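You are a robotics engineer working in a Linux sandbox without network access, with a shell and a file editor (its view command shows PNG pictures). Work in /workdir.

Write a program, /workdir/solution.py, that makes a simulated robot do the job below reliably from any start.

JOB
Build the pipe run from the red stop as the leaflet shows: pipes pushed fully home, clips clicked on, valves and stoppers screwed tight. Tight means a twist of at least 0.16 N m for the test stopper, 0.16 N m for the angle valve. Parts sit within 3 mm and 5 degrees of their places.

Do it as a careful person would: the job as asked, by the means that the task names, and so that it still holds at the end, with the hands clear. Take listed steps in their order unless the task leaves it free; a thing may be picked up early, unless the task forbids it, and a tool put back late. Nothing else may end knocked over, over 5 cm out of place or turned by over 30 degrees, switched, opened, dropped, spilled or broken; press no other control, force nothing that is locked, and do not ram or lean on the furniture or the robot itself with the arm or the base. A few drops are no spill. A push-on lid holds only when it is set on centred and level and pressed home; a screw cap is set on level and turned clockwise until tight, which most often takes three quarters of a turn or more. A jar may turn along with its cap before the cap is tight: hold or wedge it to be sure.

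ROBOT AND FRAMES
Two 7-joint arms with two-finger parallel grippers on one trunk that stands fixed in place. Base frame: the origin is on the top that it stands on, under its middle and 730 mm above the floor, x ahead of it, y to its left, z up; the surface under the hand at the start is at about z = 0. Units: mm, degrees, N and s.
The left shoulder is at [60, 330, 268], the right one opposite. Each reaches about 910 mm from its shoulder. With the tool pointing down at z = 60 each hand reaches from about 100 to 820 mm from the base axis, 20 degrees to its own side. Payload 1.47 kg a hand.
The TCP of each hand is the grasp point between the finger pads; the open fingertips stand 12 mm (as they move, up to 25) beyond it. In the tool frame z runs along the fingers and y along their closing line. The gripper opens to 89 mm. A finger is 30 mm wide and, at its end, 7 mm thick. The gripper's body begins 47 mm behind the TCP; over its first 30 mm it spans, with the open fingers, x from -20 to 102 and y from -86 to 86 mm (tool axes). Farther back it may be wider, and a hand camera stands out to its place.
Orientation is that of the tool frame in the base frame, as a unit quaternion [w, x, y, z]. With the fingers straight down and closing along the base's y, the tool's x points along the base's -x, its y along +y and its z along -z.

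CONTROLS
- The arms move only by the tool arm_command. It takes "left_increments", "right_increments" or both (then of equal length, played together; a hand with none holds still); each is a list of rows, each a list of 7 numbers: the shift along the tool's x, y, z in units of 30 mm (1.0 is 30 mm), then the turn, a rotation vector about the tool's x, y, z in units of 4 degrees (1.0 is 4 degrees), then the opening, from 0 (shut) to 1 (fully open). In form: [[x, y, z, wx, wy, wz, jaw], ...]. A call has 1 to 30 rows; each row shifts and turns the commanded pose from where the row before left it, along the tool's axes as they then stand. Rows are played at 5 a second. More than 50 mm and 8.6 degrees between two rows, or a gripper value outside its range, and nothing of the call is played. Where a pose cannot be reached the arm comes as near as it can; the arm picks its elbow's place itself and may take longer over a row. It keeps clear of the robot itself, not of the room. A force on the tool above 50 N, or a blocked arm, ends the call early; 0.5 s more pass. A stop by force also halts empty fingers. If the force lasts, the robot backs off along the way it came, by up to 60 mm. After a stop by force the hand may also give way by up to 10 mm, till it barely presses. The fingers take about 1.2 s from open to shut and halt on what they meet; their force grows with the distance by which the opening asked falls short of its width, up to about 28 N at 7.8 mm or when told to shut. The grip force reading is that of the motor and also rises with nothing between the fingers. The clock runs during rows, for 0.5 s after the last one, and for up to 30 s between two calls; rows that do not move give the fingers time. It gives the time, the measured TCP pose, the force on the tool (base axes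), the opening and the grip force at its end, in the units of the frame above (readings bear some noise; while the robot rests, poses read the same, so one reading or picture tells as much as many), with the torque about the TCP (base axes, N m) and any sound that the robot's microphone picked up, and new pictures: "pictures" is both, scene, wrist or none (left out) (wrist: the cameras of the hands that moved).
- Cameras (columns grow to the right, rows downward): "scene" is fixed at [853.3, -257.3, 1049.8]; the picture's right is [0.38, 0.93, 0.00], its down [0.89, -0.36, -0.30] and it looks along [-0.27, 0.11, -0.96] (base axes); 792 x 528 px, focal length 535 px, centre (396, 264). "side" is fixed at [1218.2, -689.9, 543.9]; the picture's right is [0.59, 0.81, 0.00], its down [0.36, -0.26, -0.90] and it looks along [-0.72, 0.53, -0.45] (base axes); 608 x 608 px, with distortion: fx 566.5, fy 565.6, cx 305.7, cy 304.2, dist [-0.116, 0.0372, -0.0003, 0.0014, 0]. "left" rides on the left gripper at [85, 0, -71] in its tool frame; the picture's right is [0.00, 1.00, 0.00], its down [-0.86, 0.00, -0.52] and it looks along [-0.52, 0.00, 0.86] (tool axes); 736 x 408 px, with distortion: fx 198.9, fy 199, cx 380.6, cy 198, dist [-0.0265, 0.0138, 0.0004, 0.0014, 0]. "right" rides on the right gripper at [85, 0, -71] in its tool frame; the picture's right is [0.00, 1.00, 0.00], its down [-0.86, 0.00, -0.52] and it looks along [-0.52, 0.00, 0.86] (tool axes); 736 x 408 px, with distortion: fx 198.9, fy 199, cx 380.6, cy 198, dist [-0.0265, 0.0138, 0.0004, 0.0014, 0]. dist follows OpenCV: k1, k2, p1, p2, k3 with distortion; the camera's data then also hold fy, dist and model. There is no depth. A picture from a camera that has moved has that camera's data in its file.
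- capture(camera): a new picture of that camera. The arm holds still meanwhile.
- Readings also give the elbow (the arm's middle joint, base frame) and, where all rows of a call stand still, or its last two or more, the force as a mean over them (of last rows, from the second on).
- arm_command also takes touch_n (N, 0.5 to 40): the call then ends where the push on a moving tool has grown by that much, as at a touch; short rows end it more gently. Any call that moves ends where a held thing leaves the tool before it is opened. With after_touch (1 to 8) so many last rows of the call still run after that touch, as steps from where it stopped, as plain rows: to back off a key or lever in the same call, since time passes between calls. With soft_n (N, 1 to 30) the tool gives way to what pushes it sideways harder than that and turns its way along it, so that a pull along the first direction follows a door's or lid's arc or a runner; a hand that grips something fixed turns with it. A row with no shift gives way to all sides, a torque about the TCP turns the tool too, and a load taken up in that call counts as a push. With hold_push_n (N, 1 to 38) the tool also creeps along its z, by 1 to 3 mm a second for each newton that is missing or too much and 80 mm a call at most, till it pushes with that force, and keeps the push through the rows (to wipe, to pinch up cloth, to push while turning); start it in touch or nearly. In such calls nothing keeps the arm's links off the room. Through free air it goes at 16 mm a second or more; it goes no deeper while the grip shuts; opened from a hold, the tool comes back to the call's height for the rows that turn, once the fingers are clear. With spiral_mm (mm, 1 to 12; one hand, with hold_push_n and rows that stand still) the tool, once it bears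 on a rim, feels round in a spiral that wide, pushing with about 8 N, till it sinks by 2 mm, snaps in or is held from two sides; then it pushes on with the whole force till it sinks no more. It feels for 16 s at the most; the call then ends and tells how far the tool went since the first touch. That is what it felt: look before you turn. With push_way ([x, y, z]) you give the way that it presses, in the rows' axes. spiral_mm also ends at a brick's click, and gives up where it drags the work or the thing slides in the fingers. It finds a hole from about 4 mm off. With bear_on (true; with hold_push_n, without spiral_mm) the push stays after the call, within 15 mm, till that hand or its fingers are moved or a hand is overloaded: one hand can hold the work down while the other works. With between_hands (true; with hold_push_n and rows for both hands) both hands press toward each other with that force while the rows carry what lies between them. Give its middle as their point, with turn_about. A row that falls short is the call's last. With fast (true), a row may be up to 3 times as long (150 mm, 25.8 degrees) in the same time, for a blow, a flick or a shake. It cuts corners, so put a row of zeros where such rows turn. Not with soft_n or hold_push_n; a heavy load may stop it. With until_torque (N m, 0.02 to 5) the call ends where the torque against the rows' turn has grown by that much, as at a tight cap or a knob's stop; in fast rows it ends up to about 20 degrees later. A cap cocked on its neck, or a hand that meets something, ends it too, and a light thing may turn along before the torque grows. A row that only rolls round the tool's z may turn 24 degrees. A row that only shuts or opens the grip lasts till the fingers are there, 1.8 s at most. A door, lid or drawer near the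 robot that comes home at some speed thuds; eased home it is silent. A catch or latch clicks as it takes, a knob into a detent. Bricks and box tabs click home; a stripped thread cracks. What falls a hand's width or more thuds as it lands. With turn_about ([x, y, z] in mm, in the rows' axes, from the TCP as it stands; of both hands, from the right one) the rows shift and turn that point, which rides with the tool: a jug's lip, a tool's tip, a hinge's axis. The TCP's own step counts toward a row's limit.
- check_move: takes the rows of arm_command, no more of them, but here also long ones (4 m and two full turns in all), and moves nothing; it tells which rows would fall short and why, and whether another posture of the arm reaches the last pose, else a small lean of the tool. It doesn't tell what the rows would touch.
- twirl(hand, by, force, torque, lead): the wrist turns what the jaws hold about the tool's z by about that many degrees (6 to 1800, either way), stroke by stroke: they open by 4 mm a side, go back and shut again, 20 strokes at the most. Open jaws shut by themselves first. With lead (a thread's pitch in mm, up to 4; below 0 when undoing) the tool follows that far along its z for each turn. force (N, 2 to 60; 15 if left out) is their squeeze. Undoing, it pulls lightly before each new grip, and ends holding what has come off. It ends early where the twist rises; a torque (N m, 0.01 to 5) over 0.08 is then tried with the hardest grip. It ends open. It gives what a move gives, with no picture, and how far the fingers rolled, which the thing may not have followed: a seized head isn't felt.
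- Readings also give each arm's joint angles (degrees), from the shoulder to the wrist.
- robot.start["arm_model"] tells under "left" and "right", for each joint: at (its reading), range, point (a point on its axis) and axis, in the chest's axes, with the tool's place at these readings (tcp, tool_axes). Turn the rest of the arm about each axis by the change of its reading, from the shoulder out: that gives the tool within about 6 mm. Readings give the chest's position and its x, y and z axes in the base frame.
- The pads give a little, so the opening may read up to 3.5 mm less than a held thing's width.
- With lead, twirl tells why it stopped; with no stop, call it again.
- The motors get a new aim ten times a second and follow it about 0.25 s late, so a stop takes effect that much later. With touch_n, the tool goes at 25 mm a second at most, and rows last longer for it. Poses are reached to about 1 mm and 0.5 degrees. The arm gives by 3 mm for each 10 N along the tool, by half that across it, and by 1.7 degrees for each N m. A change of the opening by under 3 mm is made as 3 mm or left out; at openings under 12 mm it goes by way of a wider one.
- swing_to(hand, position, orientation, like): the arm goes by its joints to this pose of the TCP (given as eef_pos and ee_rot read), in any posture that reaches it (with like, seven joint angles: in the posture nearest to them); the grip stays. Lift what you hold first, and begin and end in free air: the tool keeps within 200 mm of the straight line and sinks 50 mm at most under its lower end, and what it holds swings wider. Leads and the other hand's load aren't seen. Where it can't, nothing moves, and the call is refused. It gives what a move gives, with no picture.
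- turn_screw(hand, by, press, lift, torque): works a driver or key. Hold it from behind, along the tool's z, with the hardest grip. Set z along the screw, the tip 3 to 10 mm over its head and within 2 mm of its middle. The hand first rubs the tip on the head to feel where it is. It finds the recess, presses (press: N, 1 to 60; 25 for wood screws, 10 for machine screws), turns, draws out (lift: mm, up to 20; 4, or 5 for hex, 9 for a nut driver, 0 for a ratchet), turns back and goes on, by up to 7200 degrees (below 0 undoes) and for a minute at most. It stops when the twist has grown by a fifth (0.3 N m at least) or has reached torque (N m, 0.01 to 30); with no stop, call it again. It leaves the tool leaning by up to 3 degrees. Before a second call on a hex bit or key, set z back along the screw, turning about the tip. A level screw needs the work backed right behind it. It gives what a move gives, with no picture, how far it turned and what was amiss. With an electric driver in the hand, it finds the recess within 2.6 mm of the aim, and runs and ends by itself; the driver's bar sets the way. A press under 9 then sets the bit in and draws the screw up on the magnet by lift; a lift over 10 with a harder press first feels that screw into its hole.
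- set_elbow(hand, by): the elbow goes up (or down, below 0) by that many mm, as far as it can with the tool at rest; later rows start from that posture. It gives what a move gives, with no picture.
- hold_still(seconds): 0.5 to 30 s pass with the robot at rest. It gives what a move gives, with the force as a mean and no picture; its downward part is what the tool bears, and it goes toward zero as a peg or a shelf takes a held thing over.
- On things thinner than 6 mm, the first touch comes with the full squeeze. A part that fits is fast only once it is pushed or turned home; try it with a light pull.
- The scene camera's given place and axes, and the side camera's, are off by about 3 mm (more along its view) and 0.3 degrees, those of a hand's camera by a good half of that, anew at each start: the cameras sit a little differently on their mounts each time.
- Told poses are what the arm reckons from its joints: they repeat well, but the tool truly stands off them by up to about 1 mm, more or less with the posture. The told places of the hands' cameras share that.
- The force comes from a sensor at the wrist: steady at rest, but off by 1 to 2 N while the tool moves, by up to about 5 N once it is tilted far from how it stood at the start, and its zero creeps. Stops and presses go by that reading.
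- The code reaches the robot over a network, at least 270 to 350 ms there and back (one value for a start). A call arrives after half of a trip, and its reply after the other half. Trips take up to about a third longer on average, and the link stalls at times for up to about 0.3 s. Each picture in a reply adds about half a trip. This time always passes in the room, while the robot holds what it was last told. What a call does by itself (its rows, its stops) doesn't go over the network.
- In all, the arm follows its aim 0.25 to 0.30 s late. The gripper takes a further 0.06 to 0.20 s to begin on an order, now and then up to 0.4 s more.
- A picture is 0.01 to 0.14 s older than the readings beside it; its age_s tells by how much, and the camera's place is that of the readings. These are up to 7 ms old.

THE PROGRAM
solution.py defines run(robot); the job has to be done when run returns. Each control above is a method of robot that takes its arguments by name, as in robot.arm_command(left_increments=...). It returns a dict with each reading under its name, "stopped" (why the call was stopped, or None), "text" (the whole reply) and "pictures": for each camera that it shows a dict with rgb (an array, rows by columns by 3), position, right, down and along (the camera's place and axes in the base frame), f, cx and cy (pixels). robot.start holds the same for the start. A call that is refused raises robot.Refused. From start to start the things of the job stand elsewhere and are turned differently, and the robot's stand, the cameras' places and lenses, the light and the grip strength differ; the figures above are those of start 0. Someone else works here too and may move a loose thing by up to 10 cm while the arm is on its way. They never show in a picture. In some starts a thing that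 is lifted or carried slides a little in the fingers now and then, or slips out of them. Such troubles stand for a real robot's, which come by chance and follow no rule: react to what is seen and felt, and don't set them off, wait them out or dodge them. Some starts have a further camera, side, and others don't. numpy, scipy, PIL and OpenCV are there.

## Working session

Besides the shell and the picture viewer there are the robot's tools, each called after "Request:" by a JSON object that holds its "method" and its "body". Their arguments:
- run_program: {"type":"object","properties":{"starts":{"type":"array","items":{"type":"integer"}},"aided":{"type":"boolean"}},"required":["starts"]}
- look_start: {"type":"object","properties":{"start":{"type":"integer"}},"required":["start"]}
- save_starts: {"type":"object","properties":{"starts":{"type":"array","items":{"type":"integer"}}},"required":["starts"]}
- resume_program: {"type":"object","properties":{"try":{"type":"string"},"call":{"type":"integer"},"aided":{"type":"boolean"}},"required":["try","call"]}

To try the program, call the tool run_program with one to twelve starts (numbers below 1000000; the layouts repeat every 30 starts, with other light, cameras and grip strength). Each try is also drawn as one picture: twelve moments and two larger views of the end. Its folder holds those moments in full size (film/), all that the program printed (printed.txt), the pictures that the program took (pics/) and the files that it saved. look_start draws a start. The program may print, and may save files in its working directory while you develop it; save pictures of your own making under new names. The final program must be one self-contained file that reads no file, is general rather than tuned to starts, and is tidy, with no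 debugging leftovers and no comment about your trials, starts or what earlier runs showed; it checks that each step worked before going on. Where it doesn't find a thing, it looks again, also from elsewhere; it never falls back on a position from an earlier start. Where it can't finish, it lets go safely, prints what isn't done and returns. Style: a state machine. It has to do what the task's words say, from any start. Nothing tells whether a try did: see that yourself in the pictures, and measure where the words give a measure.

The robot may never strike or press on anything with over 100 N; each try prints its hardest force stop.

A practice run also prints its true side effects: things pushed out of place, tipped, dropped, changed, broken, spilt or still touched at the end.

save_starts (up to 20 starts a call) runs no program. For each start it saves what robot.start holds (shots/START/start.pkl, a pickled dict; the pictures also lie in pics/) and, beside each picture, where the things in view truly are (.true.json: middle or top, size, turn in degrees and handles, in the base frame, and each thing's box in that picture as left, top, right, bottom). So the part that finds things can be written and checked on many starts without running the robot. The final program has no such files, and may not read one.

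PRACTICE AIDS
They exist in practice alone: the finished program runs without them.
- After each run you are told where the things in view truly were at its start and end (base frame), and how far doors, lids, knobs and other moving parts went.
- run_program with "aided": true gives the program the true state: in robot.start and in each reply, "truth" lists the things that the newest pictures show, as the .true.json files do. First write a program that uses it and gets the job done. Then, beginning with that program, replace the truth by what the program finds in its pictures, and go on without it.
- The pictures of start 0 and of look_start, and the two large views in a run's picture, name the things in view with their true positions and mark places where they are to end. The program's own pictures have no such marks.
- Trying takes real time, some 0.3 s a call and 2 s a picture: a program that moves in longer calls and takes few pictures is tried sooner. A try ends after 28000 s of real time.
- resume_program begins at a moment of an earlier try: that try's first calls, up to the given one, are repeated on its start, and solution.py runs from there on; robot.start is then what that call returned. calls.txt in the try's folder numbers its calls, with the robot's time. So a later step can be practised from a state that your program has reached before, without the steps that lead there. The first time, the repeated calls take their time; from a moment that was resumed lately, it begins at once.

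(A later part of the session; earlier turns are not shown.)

```bash
cd /workdir; ls; wc -l src/*.py; sed -n 1,330p src/j_job.py
```

```text
__pycache__
dv.py
geo.py
layouts.pkl
leaflets.pkl
lib0.py
lib1.py
log.txt
mdl.py
mk
models0.py
pics
pr
rl.py
runs
shots
solution.py
src
src_030
src_037
src_039
start0
truthlib.py
v
vlib.py
  330 src/a_base.py
   84 src/b_shapes.py
   43 src/c_models.py
  122 src/d_vision.py
   30 src/dev.py
   89 src/e_survey.py
  105 src/f_kinds.py
  142 src/g_world.py
  129 src/h_planner.py
   80 src/i_hand.py
  614 src/j_job.py
   24 src/t_clip.py
   32 src/t_collect.py
    8 src/t_valve.py
 1832 total


# ---------------------------------------------------------------------- job

@dataclass(eq=False)
class Station:
    """A step of the leaflet: a part of a kind goes to a place on the rail."""
    name: str
    kind: Kind
    place: np.ndarray
    entry: float = 0.0          # how far beyond its place it is set down, to be pushed toward the red stop
    base: "Station" = None      # what it is pushed or screwed into
    part: Part = None
    upsets: int = 0
    plans: int = 0
    pressed: bool = False       # whether it has had the firm push that ends all doubt

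    def hopeless(self):
        return self.upsets >= MOST_UPSETS or self.plans >= MOST_PLANS


def leaflet_steps():
    fittings = [Station(f"{kind.name} {number}", kind, shift(x, 0, RAIL_FLOOR) @ spin(Z, turn), entry)
                for kind, number, x, turn, entry
                in zip((ELBOW, TEE, TEE, ELBOW), (1, 1, 2, 2), STATIONS, (0, 0, 0, 180), (12, 22.5, 22.5, 22.5))]
    steps = fittings[:1]
    for k in range(3):
        steps += [Station(f"pipe {k + 1}", PIPE, shift(STATIONS[k] + 60, 0, PIPE_HEIGHT), 21.5, fittings[k]), fittings[k + 1]]
    steps += [Station(f"clip {k + 1}", CLIP, shift(x, 0, RAIL_FLOOR)) for k, x in enumerate(SEATS)]
    steps += [Station(f"{kind.name} on {fittings[k].name}", kind, fittings[k].place @ SCREW_SEAT, 0, fittings[k])
              for kind, k in ((VALVE, 1), (VALVE, 2), (STOPPER, 0), (STOPPER, 3))]
    return steps + [Station("closing up the run", None, fittings[3].place, 0, fittings[3])]


SCREW_SEAT = shift(z=RING_TOP - THREAD)
VIEWS = np.array([shift(-75, 70), shift(-25, 0), shift(-75, -70)])
STOP_PLAY = 0.5     # the first elbow is left so far from the red stop; the first pipe's push closes the gap
SIDESTEP, TEETERING = 60, 4
SLIDE_FIT, CLOSE_UP, PUSH_FIT, FIRM_PUSH, HOLD_DOWN, LEVEL, CLICK_FIT = 4, 9, 24, 38, 28, 15, 38      # the most force for each
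TIGHT = 0.28        # N m
MOST_UPSETS, MOST_PLANS = 10, 30
MOST_UPSETS = 7  #DEV

State = Enum("State", "SURVEY SECURE FIND PLAN DISLODGE PICK CARRY SET_DOWN DRIVE VERIFY CLOSE_UP RECOVER END")


class Job:
    """The state machine. Each state is a method that does its step, checks it and returns the next state."""

    def __init__(self, robot):
        readings = dict(robot.start)
        self.robot, self.hands = robot, [Hand(robot, name, readings) for name in ("left", "right")]
        self.world, self.stations, self.random = World(), leaflet_steps(), np.random.default_rng(0)
        self.todo = list(self.stations)
        self.hand = self.hands[0]       # the hand at work
        self.part = None                # the part being worked on
        self.hop = None                 # the carry under way
        self.held = None                # the part's pose in the tool's frame while the hand holds it
        self.taken_at = None            # the tool's pose where it took the part
        self.misses = 0                 # how often the held part has landed too high
        self.vain_surveys = 0

    def run(self):
        state = State.SURVEY
        while state is not State.END:
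            note(state.name, self.station.name)  #DEV
            try:
                state = getattr(self, state.name.lower())()
            except (Setback, self.robot.Refused) as trouble:
                print(f"{self.station.name}: {trouble}")
                note('SETBACK', trouble)  #DEV
                self.station.upsets += 1
                state = State.RECOVER if self.station.upsets < MOST_UPSETS + 3 else State.END
        print("Not done: " + ", ".join(station.name for station in self.todo) if self.todo else "The pipe run is built.")

    # Helpers

    @property
    def station(self):
        return (self.todo or self.stations[-1:])[0]

    def luck(self, shape):
        """Noise for the choices, which grows with upsets and detours so that a failed way is not simply repeated."""
        return self.random.random(shape) * min(self.station.upsets + self.station.plans // 5, 3)

    def goal(self, station):
        """Where a step's part is to end; what goes into a fitting follows that fitting."""
        if station.kind.screws:
            return station.base.part.pose @ SCREW_SEAT
        return moved(self.world.rail @ station.place, self.along() * (self.creep(station.base) if station.base else 0))

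    def creep(self, station):
        """How far a fitted part stands beyond its place, along the rail."""
        return (station.part.pose - self.world.rail @ station.place)[:3, 3] @ self.along()

    def short_by(self, pose):
        """How far a part at this pose still has to go toward the red stop."""
        return (pose - self.goal(self.station))[:3, 3] @ self.along()

    def along(self):
        return self.world.rail[:3, 0]

    def planner(self, part):
        mine = part.kind is self.station.kind
        return Planner(self.hands, self.world.terrain(part), self.world.bench, part.kind,
                       self.goal(self.station) if mine else part.pose, self.along() * self.station.entry, self.luck)

    def helper(self):
        return next(hand for hand in self.hands if hand is not self.hand)

    def use(self, hand):
        """Puts a hand to work, with the other one out of its way."""
        self.hand = hand
        if not self.helper().parked:
            self.helper().park(self.world.terrain())
        return hand

    def view(self, place):
        """Three close pictures of a place from different sides."""
        terrain, options = self.world.terrain(), []
        for hand, turn in product(self.hands, range(-140, 141, 20)):
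            views = placed(spin(Z, bearing(place - hand.shoulder) + turn) @ DOWN, (*place[:2], 88)) @ VIEWS
            rise = max(0, 12 - clearance(terrain, views, hand_points(FULL_GAP, 0)))
            views = shift(z=rise) @ views
            cost = rise / 10 + abs(turn) / 50 + 30 * np.exp(-hand.ease(views).min() / 6) - place[1] * hand.side / 100
            options.append((cost + 2 * hand.parked + self.luck(()), hand, views))
        _, hand, views = min(options, key=lambda option: option[0])
        self.use(hand)
        pictures = []
        for view in views:
            hand.travel(terrain, view)
            pictures.append(hand.look())
        return pictures

    def examine(self, part):
        """Looks closely at a loose part, and at its neighbours if they show. Tells whether it is there."""
        pictures = self.view(part.place)
        self.world.align(pictures, part.place)
        for picture, other in product(pictures, self.world.parts):
            picture.cover(other.prisms() if other is not part and (other.fitted or other.fresh) else [])
        if not self.world.recognise(part, pictures):
            part.kind, part.doubt = None, 2
            return False
        for other in self.world.loose():
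            if not other.fresh and other.distance(part.place) < 100 and other in self.world.parts:
                self.world.recognise(other, pictures, thorough=False)
        return True

    def fingertip_pose(self, hand, terrain, places):
        """The best pose for touching one of the places from above with shut fingers; each place comes with a cost."""
        tools = every([shift(*place[:3]) for place in places], shift(z=fingertip(0)) @ ROUND @ DOWN)
        costs = strain(terrain, hand, shift(z=3) @ tools, np.zeros(len(tools)))[0] + np.repeat(places[:, 3], len(ROUND))
        costs += np.abs(hand.posture(tools)[:, 6]) / 100
        return costs.min(), tools[costs.argmin()]

    def touch(self, hand, terrain, tool, coming_from=0 * X, beyond=4):
        """Sets the shut fingers on a top where the tool pose says that it is."""
        hand.grip(0)
        hover = moved(tool, Z * max(15, 12 - clearance(terrain, tool, hand.outline())))
        hand.travel(terrain, moved(hover, coming_from))
        hand.move(hover, step=15, rest=1)
        if abs(hand.lower(tool, beyond)) > 3.5:
            raise Setback("the fingertips did not land where they should")

    def engaged(self, pose):
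        """Whether a part at this pose is lined up with its place and only needs driving home."""
        station = self.station
        for twin in self.goal(station) @ turns(Z, station.kind.twins):
            error = inv(twin) @ pose
            x, y, z = (pose - twin)[:3, 3] @ self.world.rail[:3, :3]
            upright = angle_between(error[:3, 2], Z) < 8 or station.kind is PIPE
            if upright and (station.kind.screws or angle_between(error[:3, 0], X) < 8):
                if station.entry:
                    return -5 < x < station.entry - 5.5 and abs(y) < 5 and abs(z) < 5
                return np.hypot(x, y) < 2.5 and z < (7.5 if station.kind.screws else 3.5)
        return False

    # States

    def survey(self):
        """Finds the bench and the loose parts, roughly, with the scene camera."""
        world = self.world
        for hand in self.hands:
            hand.park(Terrain([]) if world.bench is None else world.terrain())
        picture = Picture(self.robot.capture(camera="scene")["pictures"]["scene"])
        seen, first = find_bench(picture), world.bench is None
        if first:
            world.bench = placed(spin(Z, bearing(seen[:3, 0])), (*seen[:2, 3], 0))
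            world.rail, world.leaflet = world.bench @ RAIL_ON_BENCH, find_leaflet(picture, seen)
            for hand in self.hands if world.leaflet is not None else ():
                hand.hurdle = world.bench @ world.leaflet @ LEAFLET_TOP
            place = apply(world.rail, X * STATIONS[0])
            pictures = self.view(place)
            world.align(pictures, place, spans=range(-12, 13, 6))
            note('  bench', world.bench[:3, 3].round(1), turn_of(world.bench).round(2), 'rail', world.rail[:3, 3].round(1), turn_of(world.rail).round(2), support(RAIL, world.rail, pictures))  #DEV
            if support(RAIL, world.rail, pictures)[0] < 0.3:
                self.hand.park(world.terrain())
                world.bench = None
                raise Setback("the rail was not found")
        world.parts = [part for part in world.parts if part.kind or part.doubt == 2 and self.vain_surveys < 2]
        for part in world.parts:
            part.fresh = False
        wanted = [station.kind.material for station in self.todo if station.kind]
        world.add_spots(world.spots(picture, seen), wanted)
        if self.vain_surveys:
            for x in (-300, -100, 100, 300):
                hand = self.use(max(self.hands, key=lambda hand: hand.side * apply(world.bench, X * x)[1]))
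                place = apply(world.bench, np.array([x, -30, 260]))
                hand.travel(world.terrain(), placed(spin(Z, bearing(place - hand.shoulder)) @ DOWN, place))
                world.add_spots(world.spots(hand.look(), world.bench), [])
        note('  parts', ' '.join('%s%s(%d %d)' % (p.material[:2], '?' * p.doubt, *p.place[:2]) for p in world.parts if not p.fitted))  #DEV
        return State.SECURE

    def secure(self):
        """Brings in a part that teeters on the board's front edge, from where the work could shake it off the table."""
        world = self.world
        for part in sorted(world.loose(), key=world.footing):
            suspect = world.footing(part) < (TEETERING if part.kind else TEETERING + 12) and part in world.parts
            if suspect and self.examine(part) and world.footing(part) < TEETERING:
                self.part, self.hop = part, self.planner(part).aside(part.pose, part.place)
                note('  securing', part.kind.name, self.hop and (self.hop.cost, self.hop.grasp['width'], self.hop.target[:3, 3]))  #DEV
                if self.hop:
                    return State.PICK
        return State.FIND

    def find(self):
        """Takes the parts in the order in which they lie; looks closely at the next and at what is near it or its place."""
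        kind = self.station.kind
        if self.station.hopeless():
            return State.RECOVER
        if kind is None:
            return State.CLOSE_UP
        goal = self.goal(self.station)[:3, 3]
        choice = [part for part in self.world.parts if part.material == kind.material and not part.fitted and part.doubt < 2
                  and (part.kind in (None, kind) or self.vain_surveys and not part.fresh)]
        if not choice:
            self.vain_surveys += 1
            raise Setback(f"no {kind.name} was found")
        self.part = min(choice, key=lambda part: (part is not self.part, part.doubt, part.place @ self.along()))
        likely = not self.part.doubt
        if not self.examine(self.part):
            return State.SURVEY if likely else State.FIND
        if self.part.kind is not kind:
            return State.FIND
        for other in self.world.loose():
            if not other.fresh and min(other.distance(self.part.place), other.distance(goal)) < 85 and other in self.world.parts:
                self.examine(other)
        self.vain_surveys = 0
        return State.PLAN

    def plan(self):
        """Chooses the next carry: for the part itself, or for a neighbour that is in the way."""
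        part, goal = self.part, self.goal(self.station)
        self.station.plans += 1
        if self.engaged(part.pose) and not part.kind.screws:
            return State.DRIVE
        others = [other for other in self.world.loose() if other is not part and other.kind]
        path = apply(np.array([goal, moved(goal, self.along() * self.station.entry)]), part.kind.shape.points)
        free = Terrain([prism for other in others for prism in other.prisms()]).above(path, 4).min() > 0
        self.hop = self.planner(part).plan(part.pose) if free else None
        near = [(other.distance(place), other, place) for other in others for place in (part.place, goal[:3, 3])[1 - free:]]
        for distance, other, place in sorted(near, key=lambda entry: entry[0]):
            if not self.hop and distance < 110 and (other.fresh or self.examine(other)):
                self.part, self.hop = other, self.planner(other).aside(other.pose, place)
        if not self.hop and free:
            self.part, self.hop = part, self.planner(part).aside(part.pose, part.place)
        if not self.hop:
            self.part = part if free or not others else min(others, key=lambda other: other.distance(goal[:3, 3]))
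            return State.DISLODGE
        note('  hop', self.part.kind.name, self.hop.arm.name, 'cost %.1f final %s width %.0f' % (self.hop.cost, self.hop.final, self.hop.grasp['width']), 'lean %.0f -> %.0f' % tuple(angle_between((p @ self.hop.grasp['pose'])[:3, 2], -Z) for p in (self.part.pose, self.hop.target)), self.hop.grasp['pose'][:3, 3].round(), 'to', self.hop.target[:3, 3].round())  #DEV
        return State.PICK

    def dislodge(self):
        """Slides a part that offers no grasp a little way toward open ground, with the side of the shut fingers."""
        part, terrain, others = self.part, self.world.terrain(), self.world.terrain(self.part)
        points, options = apply(part.pose, part.kind.shape.points), []
        for hand, turn, across, up in product(self.hands, ROUND, CROSSWISE, (-4, 2)):
            way = turn[:3, 0]
            behind = part.place + way * ((points - part.place) @ way).min() + Z * (up + fingertip(0))
            tools = np.array([placed(turn @ across @ DOWN, behind + way * far) for far in (-22, -8, 6, 20)])
            cost = strain(terrain, hand, tools[:1], np.zeros(1))[0][0] + strain(others, hand, tools, np.zeros(4))[0].max()
            cost += sum(max(0, -others.above(points + way * far)) for far in (10, 20, 30)) + up / 3
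            x, y, _ = apply(inv(self.world.bench), part.place + 30 * way)
            options.append((cost + max(abs(x) - 480, abs(y) - 160, 0) / 3 + self.luck(()), hand, tools[0], way))
        cost, hand, tool, way = min(options, key=lambda option: option[0])
        if np.isinf(cost):
            raise Setback(f"the {part.kind.name} can be neither grasped nor pushed")
        self.touch(self.use(hand), terrain, tool, beyond=0)
        hand.feel(42 * way, 6, 3)
        note('  dislodged', hand.name, 'cost %.1f' % cost, way.round(1), (hand.pose() - tool)[:3, 3].round(1), hand.load().round(1))  #DEV
        hand.nudge(-5 * way)
        hand.withdraw(terrain)
        part.put(moved(part.pose, 20 * way))
        return State.FIND

    def pick(self):
        """Checks from above that the part is still there, and takes it."""
        part, grasp, hand = self.part, self.hop.grasp, self.use(self.hop.arm)
        shape, width, terrain = part.kind.shape, grasp["width"], self.world.terrain()
        tool = part.pose @ grasp["pose"]
        leeway = strain(self.world.terrain(part), hand, tool[None], width[None])[1][0]
        rise = Z * max(15, 12 - clearance(terrain, tool, hand_points(width, (FULL_GAP - width) / 2)))
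        hand.travel(terrain, moved(tool, rise))
        pictures = [hand.look()]
        pose = refine(shape, part.pose, pictures, (1.5, 1.5, 0.3, 0, 0, 2), shift(*part.place))
        note('  hover plain %.2f' % (support(shape, pose, pictures)[0] / part.kind.plain), (pose - part.pose)[:3, 3].round(1), 'leeway', leeway, versus(part.kind, pose))  #DEV
        if support(shape, pose, pictures)[0] < 0.33 * part.kind.plain:
            raise Setback(f"the {part.kind.name} is no longer where it was")
        part.put(pose)
        tool = pose @ grasp["pose"]
        hand.grip(width + 2 * leeway)
        hand.move(moved(tool, rise))
        if hand.lower(tool) > 2.5:
            raise Setback("the fingers met something on the way down")
        held = inv(hand.pose()) @ pose
        held[1, 3] = inv(grasp["pose"])[1, 3]
        hand.grip(0)
        note('  gap', hand.gap(), hand.load().round(1), hand.read('grasp_force'))  #DEV
        if not -5 < hand.gap() - width < 3:
            hand.grip(width + 2 * leeway)
            raise Setback(f"the fingers did not shut on the {part.kind.name} as planned")
        self.held, self.taken_at, self.misses = held, tool, 0
        return State.DRIVE if self.hop.final and self.engaged(pose) else State.CARRY

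    def carry(self):
        """Brings the part over its target and measures both."""
        part, hop, hand = self.part, self.hop, self.hand
        terrain = self.world.terrain(part)
        for _ in range(3):
            tool, load = self.set_in_pose() @ inv(self.held), apply(self.held, part.kind.shape.points)
```

```bash
cd /workdir; sed -n 330,700p src/j_job.py
```

```text
            tool, load = self.set_in_pose() @ inv(self.held), apply(self.held, part.kind.shape.points)
            rise = max(12 - clearance(terrain, tool, np.vstack([hand.outline(), load])), 25 - terrain.above(apply(tool, load), 8))
            hand.travel(terrain, moved(tool, Z * rise), load)
            picture = hand.look()
            if hand.gap() < hop.grasp["width"] / 2:
                raise Setback(f"the {part.kind.name} has slipped out")
            self.held, slid = self.find_in_hand(picture)
            if not slid:
                break
            if self.taken_at is None:
                hop.target = tool @ self.held
            elif not self.can_set_down(terrain):
                raise Setback(f"the {part.kind.name} slid too far in the fingers")
        picture.cover(part.kind.shape.at(hand.pose() @ self.held))
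        bench, goal = self.world.bench, self.goal(self.station)
        self.world.align([picture], hop.target[:3, 3])
        if hop.final and part.kind.screws:
            self.measure(self.station.base.part, [picture])
        before = hop.target  #DEV
        hop.target = self.goal(self.station) @ inv(goal) @ hop.target if hop.final else self.world.bench @ inv(bench) @ hop.target
        note('  target moved', (hop.target - before)[:3, 3].round(1))  #DEV
        return State.SET_DOWN

    def set_in_pose(self):
        return moved(self.hop.target, self.along() * self.station.entry * self.hop.final)

    def can_set_down(self, terrain):
        tools = shift(z=1.5) @ np.array([self.set_in_pose(), self.hop.target]) @ inv(self.held)
        axial = angle_between(self.held[:3, 2], -Z) < 4 and np.hypot(*self.held[:2, 3]) < 3
        return (np.isfinite(strain(terrain, self.hand, tools, np.full(2, self.hop.grasp["width"]))[0]).all()
                and (axial or not (self.hop.final and self.part.kind.screws)))

    def find_in_hand(self, picture):
        """The held part's pose in the tool's frame, and whether it has slid from where it was."""
        shape, tool = self.part.kind.shape, self.hand.pose()
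        pads = tool @ shift(z=fingertip(self.hand.gap()) - 9)
        twists = turns(Z, range(-12, 13, 4) if self.part.kind in (ELBOW, TEE) else [0])     # they are held by a round neck
        firm = locate(shape, tool @ self.held @ twists, [picture], (0.6, 0.4, 0.6, 0.7, 1, 1), pads)
        plumb = pads @ spin(Y, angle_about(pads[:3, 1], pads[:3, 2], -Z))
        starts = [plumb @ shift(z=sag) @ spin(Y, turn) @ inv(plumb) @ firm for sag, turn in product((0, 4, 8), range(-24, 25, 8))]
        slid = locate(shape, starts, [picture], (0.8, 0.4, 3, 0.7, 8, 1), plumb)
        (a, evidence), (b, rival) = (support(shape, pose, [picture]) for pose in (firm, slid))
        for tag, pose, sh, ev in ('firm', firm, a, evidence), ('slid', slid, b, rival):  #DEV
            d = inv(pads) @ pose @ inv(tool @ self.held) @ pads  #DEV
            note('  in hand', tag, 'plain %.2f ev %.0f' % (sh / self.part.kind.plain, ev), d[:3, 3].round(1), turn_of(d).round(1), versus(self.part.kind, pose))  #DEV
        has_slid = rival > (evidence + 15 if self.misses and self.part.kind is not PIPE else 1.25 * evidence + 35)
        return inv(tool) @ (slid if has_slid else firm), has_slid

    def measure(self, part, pictures, shifts=(0, -2.5, 2.5, 5)):
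        """Follows a fitting that may have crept along the rail."""
        starts = [moved(part.pose, self.along() * x) for x in shifts]
        part.put(locate(part.kind.shape, starts, pictures, (2, 1, 0.2, 0, 0, 1)))
        note('  measure', part.kind.name, (inv(self.world.rail) @ part.pose)[:3, 3].round(1), versus(part.kind, part.pose))  #DEV

    def set_down(self):
        """Lowers the part by touch and lets go unless it is to be driven home; if it lands too high, it is measured anew."""
        part, hop, hand = self.part, self.hop, self.hand
        tool = self.set_in_pose() @ inv(self.held)
        hand.move(moved(placed(tool, hand.aim[:3, 3]), (tool - hand.pose())[:3, 3] * (1, 1, 0)))
        if part.kind is PIPE:       # it lands off its middle, and would pivot under a firmer touch
            hand.lower(moved(tool, 3.5 * Z))
            hand.push(moved(tool, -6 * Z), -Z, 1.2)
        else:
            hand.lower(tool, beyond=6)
        note('  landed %.1f' % (hand.pose() - tool)[2, 3], hand.load().round(1), (hand.pose() - tool)[:2, 3].round(1))  #DEV
        if part.kind.screws and hop.target[2, 2] > 0.9 and self.taken_at is not None:
            down = self.find_hole(tool)
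        else:
            down = (hand.pose() - tool)[2, 3] < (4.8 if hop.final and part.kind is CLIP else 3.5 if hop.final else 8)
        if not down and self.taken_at is not None:
            self.misses += 1
            if self.misses > 2:
                raise Setback(f"the {part.kind.name} did not sink into its place")
            return State.CARRY
        hand.relax()
        part.put(hand.pose() @ self.held)
        if hop.final and part.kind is not CLIP:
            return State.DRIVE
        self.let_go()
        return State.DRIVE if hop.final else State.FIND

    def find_hole(self, tool):
        """Tells whether the held part's thread stands in its hole, after feeling round for it if it is on the rim."""
        hand = self.hand
        for felt_round in (False, True):
            height = (hand.pose() - tool)[2, 3]
            if height < THREAD - 2.4 or height < THREAD + 3 and hand.hemmed_in(self.world.rail[:3, 1]):
                return True
            if felt_round or height > THREAD + 6:
                return False
            hand.play([], rest=3, hold_push_n=6, spiral_mm=5, push_way=(-hand.pose()[2, :3]).tolist())
            note('  spiral', (hand.pose() - tool)[:3, 3].round(1), hand.load().round(1))  #DEV
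            hand.aim = hand.pose()
            hand.relax()

    def let_go(self):
        hand, part = self.hand, self.part
        part.put(hand.pose() @ self.held)
        leeway = strain(self.world.terrain(part), hand, moved(hand.pose(), Z)[None], self.hop.grasp["width"][None])[1][0]
        self.held, part.fresh = None, False
        hand.grip(hand.gap() + 2 + 2 * leeway)
        hand.withdraw(self.world.terrain())

    def drive(self):
        """Pushes, clicks or screws the part home."""
        station = self.station
        if station.kind is CLIP:
            self.press_on(apply(self.goal(station), Z * CLIP_TOP), CLICK_FIT)
        elif station.kind.screws:
            self.screw_in()
        elif self.held is None:
            self.press_home()
        elif station.kind is PIPE:
            self.hold_down(station.base.part)
            self.push_home(PUSH_FIT, beyond=10, tries=3)
            self.stand_back()
            self.let_go()
        else:
            self.push_home(SLIDE_FIT, beyond=-STOP_PLAY if station is self.stations[0] else 4, tries=8)
            self.let_go()
        return State.VERIFY

    def push_home(self, force, beyond, tries):
        """Pushes the held part toward the red stop, at most so far beyond its place; feels about if it catches on a rim."""
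        hand, along = self.hand, self.along()
        home = self.hop.target @ inv(self.held)
        home[2, 3] = hand.pose()[2, 3]
        for y, z in [(0, 0), (1.5, 0), (-1.5, 0), (0, 2.5), (2, 2.5), (-2, 2.5), (3, 0), (-3, 0)][:tries]:
            aim = moved(home, self.world.rail[:3, :3] @ (-beyond, y, z))
            hand.settle(aim[:3, 3] + along * ((hand.pose() - aim)[:3, 3] @ along + 2.5 * bool(y or z)))
            hand.push(aim, -along, force)
            note('  pushed to', ((hand.pose() - home)[:3, 3] @ self.world.rail[:3, :3]).round(1), hand.load().round(1), (y, z))  #DEV
            hand.relax()
            note('  relaxed', ((hand.pose() - home)[:3, 3] @ self.world.rail[:3, :3]).round(1), hand.load().round(1), self.helper().load().round(1))  #DEV
            if (hand.pose() - home)[:3, 3] @ along < 9:
                break

    def press_home(self):
        """Levels a part that has stopped short in the run, and pushes it on."""
        station, part = self.station, self.part
        if (part.pose - self.goal(station))[2, 3] > 1.5:
            self.press_on(apply(part.pose, Z * RING_TOP) if part.kind is not PIPE else part.place + 15 * self.along() + 7.5 * Z, LEVEL)
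        last = next((step.part for step in reversed(self.stations) if step.part and step.kind in (ELBOW, TEE)), None)
        self.push_from_behind(part, self.short_by(part.pose), FIRM_PUSH if last else SLIDE_FIT, held_down=last)
        station.pressed = True

    def push_from_behind(self, part, distance, force, lean=0, held_down=None):
        """Pushes a part in the run toward the red stop with the edge of the shut fingers."""
        rail, along, terrain = self.world.rail, self.along(), self.world.terrain()
        hand = self.use(max(self.hands, key=lambda hand: hand.side * along[1]))
        back = apply(inv(rail) @ part.pose, part.kind.shape.points)[:, 0].max()
        tools = rail @ shift(back + 19, 0, PIPE_HEIGHT - 5) @ spin(Y, lean) @ shift(z=fingertip(0)) @ LENGTHWISE @ DOWN
        tool = tools[hand.ease(tools).argmax()]
        self.touch(hand, terrain, tool, beyond=0)
        if held_down:
            self.hold_down(held_down)
        hand.push(moved(tool, -along * (distance + 15)), -along, force)
        note('  pushed from behind', ((hand.pose() - tool)[:3, 3] @ rail[:3, :3]).round(1), hand.load().round(1))  #DEV
        hand.relax(resting=0)
        hand.nudge(3 * along)
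        self.stand_back()
        hand.withdraw(terrain)

    def hold_down(self, fitting):
        """Presses on a fitting with the other hand's shut fingers, so that neither it tips nor the board slides."""
        helper = self.helper()
        tip = placed(self.world.rail, apply(fitting.pose, Z * RING_TOP)) @ shift(6, 0, 5) @ spin(Y, -45)
        tools = tip @ CROSSWISE @ DOWN @ shift(z=-fingertip(0))
        self.touch(helper, self.world.terrain(self.part), tools[helper.ease(tools).argmax()], -SIDESTEP * self.along())
        helper.press(HOLD_DOWN)
        note('  holding', helper.pose()[:3, 3], helper.load().round(1))  #DEV

    def stand_back(self):
        """Takes the other hand out of the way."""
        helper, terrain = self.helper(), self.world.terrain(self.part)
        if not helper.parked:
            helper.relax(resting=0)
            helper.nudge(20 * Z, step=10)
            helper.nudge(SIDESTEP * helper.side * Y)
            helper.withdraw(terrain)
            helper.park(terrain)

    def press_on(self, top, force):
        terrain = self.world.terrain()
        options = [(*self.fingertip_pose(hand, terrain, np.array([[*top, hand.parked]])), hand) for hand in self.hands]
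        _, tool, hand = min(options, key=lambda option: option[0])
        self.touch(self.use(hand), terrain, tool)
        snaps = hand.snaps  #DEV
        hand.press(force)
        note('  pressed %.1f' % (hand.pose() - tool)[2, 3], hand.load().round(1), 'snaps', hand.snaps - snaps)  #DEV
        hand.withdraw(terrain)

    def screw_in(self):
        hand = self.hand
        hand.press(2)
        for _ in range(4):
            reply = hand.call("twirl", hand=hand.name, by=1500, force=15, torque=TIGHT, lead=1.8)
            note('  twirl', extras(reply), hand.pose()[:3, 3].round(1))  #DEV
            if reply["stopped"]:
                break
        hand.aim, hand.opening = hand.pose(), hand.gap()
        note('  creep %.1f' % ((hand.pose() - self.world.rail @ self.station.place)[:3, 3] @ self.along()))  #DEV
        self.part.put(self.goal(self.station))
        self.held = None
        hand.withdraw(self.world.terrain())
        if "torque" not in (reply["stopped"] or ""):
            raise Setback(f"the {self.part.kind.name} did not come tight")

    def verify(self):
        """Measures the part against its place; one that is not home is taken up again."""
        station, part, world = self.station, self.part, self.world
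        shape, place = part.kind.shape, self.goal(station)[:3, 3] + self.along() * 22 * (part.kind is PIPE)
        pictures = self.view(place)
        world.align(pictures, place)
        if station.base:
            self.measure(station.base.part, pictures)
        if part.kind is PIPE:
            for picture in pictures:
                picture.cover(station.base.part.prisms())
        goal = self.goal(station)
        if station.entry:
            skews = [shift(-47) @ spin((0, *skew)) @ shift(47) for skew in product((0, -2.5), (0, -2.5, 2.5))]
            starts = every([moved(goal, self.along() * x) for x in range(-3, 25, 3)], skews if part.kind is PIPE else skews[:1])
        else:
            starts = every([moved(goal, Z * z) for z in (0, 3, 6)], turns(Z, range(0, 360, 30) if part.kind is VALVE else [0]))
        pose = locate(shape, starts, pictures, (3, 3, 3, 3, 3, 5))
        x, y, z = (pose - goal)[:3, 3] @ world.rail[:3, :3]
        plain = support(shape, pose, pictures)[0] / part.kind.plain
        note('  verify plain %.2f' % plain, np.round((x, y, z), 1), turn_of(inv(goal) @ pose).round(1), versus(part.kind, pose))  #DEV
        if plain < (0.65 if part.kind is PIPE else 0.45):
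            raise Setback(f"the {part.kind.name} is not at its place")
        part.put(pose)
        short = station.entry and x > (2.6 if station.pressed else 1.4)
        if short or abs(y) > 3 or z > (2.5 if part.kind is PIPE else 1.5) or not self.engaged(pose):
            if station.entry and self.engaged(pose) and not station.pressed:
                return State.DRIVE
            raise Setback(f"the {part.kind.name} is not home")
        station.part, part.fitted, self.part = part, True, None
        if part.kind in (ELBOW, TEE):
            part.put(part.kind.squared(pose))
        self.todo.remove(station)
        return State.FIND

    def close_up(self):
        """Screwing can draw the fittings apart along the rail; if it has, pushes the run back against the red stop."""
        last = self.station.base
        for allowed, force in ((1.5, CLOSE_UP), (3, LEVEL), (4.5, None)):
            pictures = self.view(last.part.place)
            self.world.align(pictures, last.part.place)
            self.measure(last.part, pictures, np.arange(-10, 6, 2.5))
            note('  creep of the run %.1f' % self.creep(last))  #DEV
            if self.creep(last) < allowed:
                self.todo.remove(self.station)
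                break
            if force:
                self.push_from_behind(last.part, self.creep(last), force, lean=20)
        self.hand.park(self.world.terrain())
        return State.END

    def recover(self):
        """Gets the hands free after an upset. A part that is still held goes back to where it was taken."""
        hand, world = self.hand, self.world
        if self.held is not None:
            hand.aim = hand.pose()
            self.stand_back()
            hand.grip(0)
            if hand.gap() < 5:
                self.held = None
            elif self.engaged(hand.pose() @ self.held):
                self.let_go()
            elif self.taken_at is not None:
                self.hop, self.taken_at = replace(self.hop, target=self.taken_at @ self.held, final=False), None
                return State.CARRY
            else:
                hand.lower(moved(hand.pose(), -150 * Z))
                self.let_go()
        for hand in self.hands:
            if not hand.parked and world.bench is not None:
                hand.withdraw(world.terrain())
                hand.park(world.terrain())
        return State.END if self.station.hopeless() else State.SURVEY


def run(robot):
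    Job(robot).run()
```

```bash
cd /workdir; cat src/a_base.py src/i_hand.py
```

```text
from dataclasses import dataclass, replace
from enum import Enum
from functools import cache
from itertools import product

import cv2
import numpy as np
from scipy.spatial.transform import Rotation

# ----------------------------------------------------------------- geometry
# Poses are 4 x 4 matrices in the base frame; units are mm, degrees and N.

X, Y, Z = np.eye(3)


def unit(v):
    return v / (np.linalg.norm(v, axis=-1, keepdims=True) + 1e-12)


def dot(a, b):
    return np.sum(a * b, axis=-1)


def bearing(v):
    return np.degrees(np.arctan2(v[..., 1], v[..., 0]))


def angle_between(a, b):
    return np.degrees(np.arccos(np.clip(dot(unit(a), unit(b)), -1, 1)))


def angle_about(axis, a, b):
    """The turn about an axis that takes direction a to direction b, both square to it."""
    return np.degrees(np.arctan2(dot(np.cross(a, b), axis), dot(a, b)))


def between(a, b, radians):
    """Direction a, turned toward direction b, which is square to it."""
    return np.cos(radians)[..., None] * a + np.sin(radians)[..., None] * b


def slope(v):
    return np.arctan2(v[0], v[2])


def shift(x=0.0, y=0.0, z=0.0):
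    pose = np.eye(4)
    pose[:3, 3] = x, y, z
    return pose


def spin(axis, degrees=1.0):
    """The turn about an axis through the origin; the axis's length scales the angle."""
    pose = np.eye(4)
    pose[:3, :3] = Rotation.from_rotvec(np.radians(degrees) * np.asarray(axis, float)).as_matrix()
    return pose


def turn_of(pose):
    return np.degrees(Rotation.from_matrix(pose[:3, :3]).as_rotvec())


def tipped(a, b):
    """The smallest turn that takes direction a to direction b."""
    return spin(unit(np.cross(a, b) + 1e-9 * Y), angle_between(a, b))


def placed(pose, position):
    pose = pose.copy()
    pose[:3, 3] = position
    return pose


def moved(pose, offset):
    return placed(pose, pose[:3, 3] + offset)


def apply(pose, points):
    return points @ np.swapaxes(pose[..., :3, :3], -1, -2) + (pose[:3, 3] if pose.ndim == 2 else pose[..., None, :3, 3])


inv = np.linalg.inv
DOWN = np.diag([1.0, -1, -1, 1])    # fingers down, hand camera toward +x


def turns(axis, angles):
    poses = np.tile(np.eye(4), (len(angles), 1, 1))
    poses[:, :3, :3] = Rotation.from_rotvec(np.outer(np.radians(angles), axis)).as_matrix()
    return poses


def every(firsts, seconds):
    """Each of the first poses followed by each of the second."""
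    return (np.asarray(firsts)[:, None] @ np.asarray(seconds)).reshape(-1, 4, 4)


def grid(xs, ys, step, z=0.0):
    """Level points at most a step apart, x growing with the columns and y with the rows."""
    x, y = np.meshgrid(*(np.linspace(low, high, int(np.ceil((high - low) / step)) + 1) for low, high in (xs, ys)))
    return np.dstack([x, y, np.full(x.shape, z)])


def line(start, end, step):
    """Poses from start (left out) to end, at most step mm and 8 degrees apart."""
    way, turn = end[:3, 3] - start[:3, 3], turn_of(inv(start) @ end)
    count = int(max(np.linalg.norm(way) / step, np.linalg.norm(turn) / 8)) + 1
    return [moved(start @ spin(turn, k / count), way * k / count) for k in range(1, count + 1)]


# --------------------------------------------------------------------- arms

FULL_GAP = 88.9
LEAFLET_HALF, BERTH = 212, 22       # half the leaflet's width, and the room that the arm should leave it


class Setback(Exception):
    """Something did not go as planned; the step is looked at afresh."""


def fingertip(gap):
    """How far the fingertips stand beyond the TCP at an opening."""
    return np.sqrt(55 ** 2 - (gap / 2 - 9) ** 2) - 29.6


class Arm:
    """One arm: its reach, its commanded pose and its moves. The left arm is the right one's mirror image."""

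    TO_ELBOW, TO_WRIST, TO_TOOL = np.array([(52.5, 0, 293), (-77.5, 0, 342.5), (-76, 0, 247)])
    # Balls (x, y, z, radius) that hold the shoulder's housing and the upper arm, and the elbow and the forearm.
    UPPER_BALLS = np.array([(0, 75, 0, 64), (0, 72, 40, 64), (0, 68, 75, 64), (0, 62, 110, 64), (0, 30, 160, 58), (0, 0, 220, 58)])
    FORE_BALLS = np.array([(0, 15, 0, 70), (-40, 10, 70, 58), (-77, 0, 140, 55), (-77, 0, 210, 55), (-77, 0, 280, 60)])

    def __init__(self, robot, name, readings):
        self.robot, self.name, self.readings = robot, name, readings
        self.shoulder = np.add(robot.start["chest position"], robot.start["arm_model"][name]["point"][0])
        self.side = np.sign(self.shoulder[1])
        self.mirror = np.diag([1, -self.side, 1, 1])
        self.hurdle = None      # the pose of a level edge that the arm has to reach over, x along it
        self.aim = self.pose()
        self.opening = min(self.gap(), FULL_GAP)
        self.unloaded = self.read("contact_force")
        self.snaps = 0

    def read(self, what):
        return np.array(self.readings[f"{self.name}_{what}"], float)

    def pose(self):
        pose = shift(*self.read("eef_pos"))
        pose[:3, :3] = Rotation.from_quat(np.roll(self.read("ee_rot"), -1)).as_matrix()
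        return pose

    def gap(self):
        return float(self.read("finger_gap"))

    def load(self):
        """The force on the tool, counted from when it last rested in free air."""
        return self.read("contact_force") - self.unloaded

    def posture(self, poses):
        """The joint angles for these tool poses, with the elbow up and the shoulder's housing turned back."""
        camera, _, along, place = np.moveaxis((self.mirror @ shift(*-self.shoulder) @ poses)[..., :3, :], -1, 0)
        upper, fore = np.linalg.norm([self.TO_ELBOW, self.TO_WRIST], axis=1)
        forearm = unit(place * (1, 1, 0))
        for _ in range(8):
            out = unit(forearm - dot(forearm, along)[..., None] * along)
            wrist = place - self.TO_TOOL[2] * along + self.TO_TOOL[0] * out
            span, heading = np.linalg.norm(wrist, axis=-1), np.radians(bearing(wrist))
            lift = np.arccos(np.clip((upper ** 2 + span ** 2 - fore ** 2) / (2 * upper * span), -1, 1)) + slope(self.TO_ELBOW)
            first = heading + np.clip(0.3 - heading, 0.3 * lift, 0.6 * lift ** 2)
            ahead = between(X, Y, first)
            forward, up = dot(wrist, ahead), wrist[..., 2]
            second = np.arctan2(forward, up) - np.arccos(np.clip(span * np.cos(lift) / np.hypot(forward, up), -1, 1))
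            arm = between(Z, ahead, second)
            bent = unit(wrist - dot(wrist, arm)[..., None] * arm)
            fourth = np.arctan2(dot(wrist, bent) - self.TO_ELBOW[0], dot(wrist, arm) - self.TO_ELBOW[2]) - slope(self.TO_WRIST)
            forearm = between(arm, bent, fourth)
        return np.stack([np.degrees(first), np.degrees(second), angle_about(arm, np.cross(Z, ahead), np.cross(arm, bent)),
                         np.degrees(fourth), angle_about(forearm, np.cross(arm, bent), np.cross(forearm, along)),
                         angle_between(forearm, along), angle_about(along, out, camera)], axis=-1)

    def reach(self, postures):
        """The tool's poses at these joint angles, and how far the arm then stays from the hurdle."""
        frame, frames = np.eye(4), []
        offsets = 0 * X, 0 * X, 0 * X, self.TO_ELBOW, self.TO_WRIST, 0 * X, self.TO_TOOL
        for angles, axis, offset in zip(np.moveaxis(postures, -1, 0), (Z, Y, Z, Y, Z, Y, Z), offsets):
            frame = frame @ shift(*offset) @ turns(axis, angles)
            frames.append(shift(*self.shoulder) @ self.mirror @ frame)
        tools, room = frames[6] @ spin(Z, 180) @ self.mirror, np.full(len(postures), np.inf)
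        for frame, balls in ((frames[1], self.UPPER_BALLS), (frames[3], self.FORE_BALLS)) * (self.hurdle is not None):
            x, y, z = np.moveaxis(apply(inv(self.hurdle) @ frame, balls[:, :3]), -1, 0)
            distances = np.linalg.norm([np.maximum(np.abs(x) - LEAFLET_HALF, 0), y, np.maximum(z, 0)], axis=0)
            room = np.minimum(room, (distances - balls[:, 3]).min(1))
        return tools, room

    def ease(self, poses):
        """How far the poses keep from the limits of the joints and from the hurdle; below 0 is out of reach."""
        postures = self.posture(poses)
        _, _, _, elbow, twist, bend, roll = postures.T
        return np.min([(elbow - 52) * 1.3, 165 - elbow, (155 - np.abs(twist)) / 2, bend - 22, 140 - bend,
                       (150 - np.abs(roll)) / 2, self.reach(postures)[1]], axis=0)

    def call(self, control, **arguments):
        reply = getattr(self.robot, control)(**arguments)
        self.readings.update(reply)
        self.snaps += any(said.startswith("heard") and "snap" in said for said in reply["text"].splitlines())
        trace(self, control, arguments, reply)  #DEV
        return reply

    def play(self, poses, rest=0, **options):
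        """Runs through the poses, then rests for some rows. Returns why it was stopped, or None."""
        rows = []
        for pose in list(poses) + [poses[-1] if len(poses) else self.aim] * rest:
            step = inv(self.aim) @ pose
            rows.append(np.r_[step[:3, 3] / 30, turn_of(step) / 4, self.opening / FULL_GAP].round(6).tolist())
            self.aim = pose
        for first in range(0, len(rows), 30):
            reply = self.call("arm_command", **{f"{self.name}_increments": rows[first:first + 30]}, **options)
            if reply["stopped"]:
                self.aim = self.pose()
                return reply["stopped"]
        return None

    def follow(self, poses, rest=0):
        stopped = self.play(poses, rest)
        if stopped:
            raise Setback(stopped)

    def jump(self, pose, posture):
        """Goes quickly to a pose in a posture. Tells whether the arm found a way."""
        try:
            reply = self.call("swing_to", hand=self.name, position=pose[:3, 3].tolist(), like=posture.tolist(),
                              orientation=np.roll(Rotation.from_matrix(pose[:3, :3]).as_quat(), 1).tolist())
        except self.robot.Refused as refusal:  #DEV
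            note('  ! refused', self.name, refusal, self.read("joint angles").round(), posture.round(), pose[:3, 3].round())  #DEV
            return False  #DEV
        except self.robot.Refused:
            return False
        self.aim = self.pose() if reply["stopped"] else pose
        if reply["stopped"]:
            raise Setback(reply["stopped"])
        return True

    def glide(self, pose, posture):
        """Goes the same way as a jump, but at a slow and even pace, so that nothing is flung if it slips."""
        start = self.read("joint angles")
        marks = [*self.reach(np.linspace(start, posture, int(np.abs(posture - start).max() / 15) + 2))[0][1:-1], pose]
        self.follow([step for leg in zip([self.aim, *marks], marks) for step in line(*leg, 20)])
        note('  glide off %.0f' % np.abs(self.read("joint angles") - posture).max(), (self.pose() - pose)[:3, 3].round()) if np.abs(self.read("joint angles") - posture).max() > 15 else 0  #DEV
        if np.abs(self.read("joint angles") - posture).max() > 8:
            self.jump(pose, posture)

    def swing(self, pose, gently):
        """Goes to a pose by the joints, in legs, so that the elbow keeps its place."""
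        start, end = self.read("joint angles"), self.posture(pose)
        postures = np.linspace(start, end, int(np.abs(end - start)[:6].max() / (25 if gently else 40)) + 2)[1:]
        for tool, posture in zip([*self.reach(postures)[0][:-1], pose], postures):
            if gently or not self.jump(tool, posture):
                self.glide(tool, posture)

    def move(self, pose, step=30, rest=0):
        self.follow(line(self.aim, pose, step), rest)

    def nudge(self, offset, step=30, rest=0):
        self.move(moved(self.aim, offset), step, rest)

    def grip(self, opening):
        self.opening = min(opening, FULL_GAP)
        self.follow([], rest=1)

    def tare(self):
        self.unloaded = self.read("contact_force")

    def settle(self, position):
        """Goes to a position close by and corrects what the joints' friction leaves."""
        for _ in range(4):
            error = position - self.pose()[:3, 3]
            if np.abs(error[:2]).max() < 0.4:
                break
            self.nudge(0.9 * error, step=5, rest=1)

    def feel(self, offset, force, step):
        """Moves by the offset or until a touch. Tells whether there was one."""
        stopped = self.play(line(self.aim, moved(self.aim, offset), step), touch_n=force)
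        if stopped and "force on the tool changed" not in stopped:
            raise Setback(stopped)
        return bool(stopped)

    def lower(self, pose, beyond=0.0, force=3.5):
        """Feels its way straight down to the pose or a little beyond. Returns how far above it the tool stops."""
        for _ in range(12):
            error = pose[:3, 3] - self.pose()[:3, 3]
            far = -error[2] > 12
            drop = min(-error[2] - 7, 35) if far else beyond - error[2]
            if drop < 0.6 or self.load()[2] > force or self.feel(np.r_[0.8 * error[:2], -drop], force, 3.5 if far else 1.3):
                break
        return self.pose()[2, 3] - pose[2, 3]

    def push(self, goal, way, force):
        """Goes along a way in small steps, giving way sideways, till the goal, the force or a snap is reached."""
        snaps = self.snaps
        for _ in range(70):
            pose, load = self.pose(), self.load()
            error = (goal - pose)[:3, 3]
            if error @ way < 0.3 or -load @ way > force or self.snaps > snaps:
                break
            give = 0.25 * (load - Z) + 0.4 * error
            step = give + way * (min(1.5, force / 2, error @ way + 0.5) - give @ way)
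            self.follow([moved(self.aim @ spin(turn_of(inv(pose) @ goal), 0.5), step)], rest=1)

    def press(self, force):
        self.push(moved(self.pose(), -15 * Z), -Z, force)

    def hemmed_in(self, way):
        """Whether the held part meets a wall close by, both along a way and against it."""
        home, walls = self.pose(), 0
        for side in both(way):
            self.push(moved(home, 4 * side), side, 2.2)
            walls += -self.load() @ side > 2.2
            note('  probe', (self.pose() - home)[:3, 3].round(1), self.load().round(1))  #DEV
            self.settle(home[:3, 3])
        return walls == 2

    def relax(self, resting=1.0):
        """Gives way to the load on the tool, all but a light downward push."""
        for _ in range(8):
            load = self.load()
            load[2] = max(load[2] - resting, min(load[2], 0))
            if np.linalg.norm(load) < 1.3:
                break
            self.nudge(0.25 * load, step=3, rest=1)


# -------------------------------------------------------------------- hands

FINGER_EDGES = Shape(*[box(xs, (side * 45.12, side * 45.13), zs)
                       for side in both(1) for xs, zs in (((-15.58, -15.57), (-22, 8)), ((-12, 11), (11.04, 11.05)))])
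TALLEST_LOOSE = BOARD_TOP + RING_TOP


def clearance(terrain, tools, points):
    """How far points that ride on the tool stay above the terrain, and above anything that may have been put there."""
    points = apply(tools, points).reshape(-1, 3)
    return min(terrain.above(points, 8), points[:, 2].min() - TALLEST_LOOSE)


class Hand(Arm):
    """An arm with its camera. How the open fingers show in it tells where the camera truly sits."""

    CAMERA, ALONG = np.array([84.88, 0.06, -70.59]), unit(np.array([-0.5173, 0, 0.8558]))

    def __init__(self, robot, name, readings):
        super().__init__(robot, name, readings)
        self.parked = False
        self.cameras = []
        self.calibrate(robot.start["pictures"][name])

    def picture(self, data, tool, camera):
        right, down, along = np.array([Y, np.cross(self.ALONG, Y), self.ALONG]) @ tool[:3, :3].T
        return Picture(dict(data, position=apply(tool, camera), right=right, down=down, along=along))

    def calibrate(self, data):
        picture = self.picture(data, np.eye(4), self.CAMERA)
        fingers = refine(FINGER_EDGES, np.eye(4), [picture], (3, 3, 3, 0, 0, 0), np.eye(4), (5, 4, 3, 2, 1.4, 1, 1))
        self.cameras.append(self.CAMERA - fingers[:3, 3])

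    def look(self):
        data = self.robot.capture(camera=self.name)["pictures"][self.name]
        if self.gap() > FULL_GAP - 0.5:
            self.calibrate(data)
        picture = self.picture(data, self.pose(), np.median(self.cameras, axis=0))
        picture.cover(Shape(*finger_prisms(self.gap())).at(self.pose()))
        keep(self, data, picture)  #DEV
        return picture

    def outline(self, opening=None):
        """Points on the hand as it is, or as it opens further."""
        width = round(self.gap())
        return hand_points(width, max(0, (opening or 0) - width) / 2)

    def travel(self, terrain, pose, load=np.zeros((0, 3))):
        """Goes to a pose, rising on the way as far as it takes to keep the hand and its load clear of the terrain."""
        self.aim, self.parked = self.pose(), False
        points, height = np.vstack([self.outline(), load]), min(self.aim[2, 3], pose[2, 3])
        for _ in range(25):
            over = np.array([moved(end, Z * max(0, height - end[2, 3])) for end in (self.aim, pose)])
            tools, room = self.reach(np.linspace(*self.posture(over), 60))
            missing = max(10 - clearance(terrain, tools, points), min(BERTH / 2, *room[[0, -1]]) - room.min())
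            if missing < 1:
                break
            height += max(missing, 5)
        if height > self.aim[2, 3] + 1:
            self.move(over[0], 25)
        self.swing(over[1], gently=len(load) > 0)
        self.move(pose, 25, rest=1)
        error = inv(self.pose()) @ pose
        if np.linalg.norm(error[:3, 3]) > 5 or np.linalg.norm(turn_of(error)) > 2.5:
            raise Setback("the hand fell short of a pose")
        self.tare()

    def withdraw(self, terrain):
        """Rises straight up and opens wide."""
        rise = 12 - clearance(terrain, self.pose(), self.outline(FULL_GAP))
        self.nudge(Z * (max(rise, 0) + max(self.load()[2], 0) / 3), step=15)
        self.grip(FULL_GAP)

    def park(self, terrain):
        """Goes out of the other hand's way and the scene camera's view."""
        if not self.parked:
            self.travel(terrain, placed(spin(Z, 40 * self.side) @ DOWN, (330, 540 * self.side, 330)))
            self.parked = True
```

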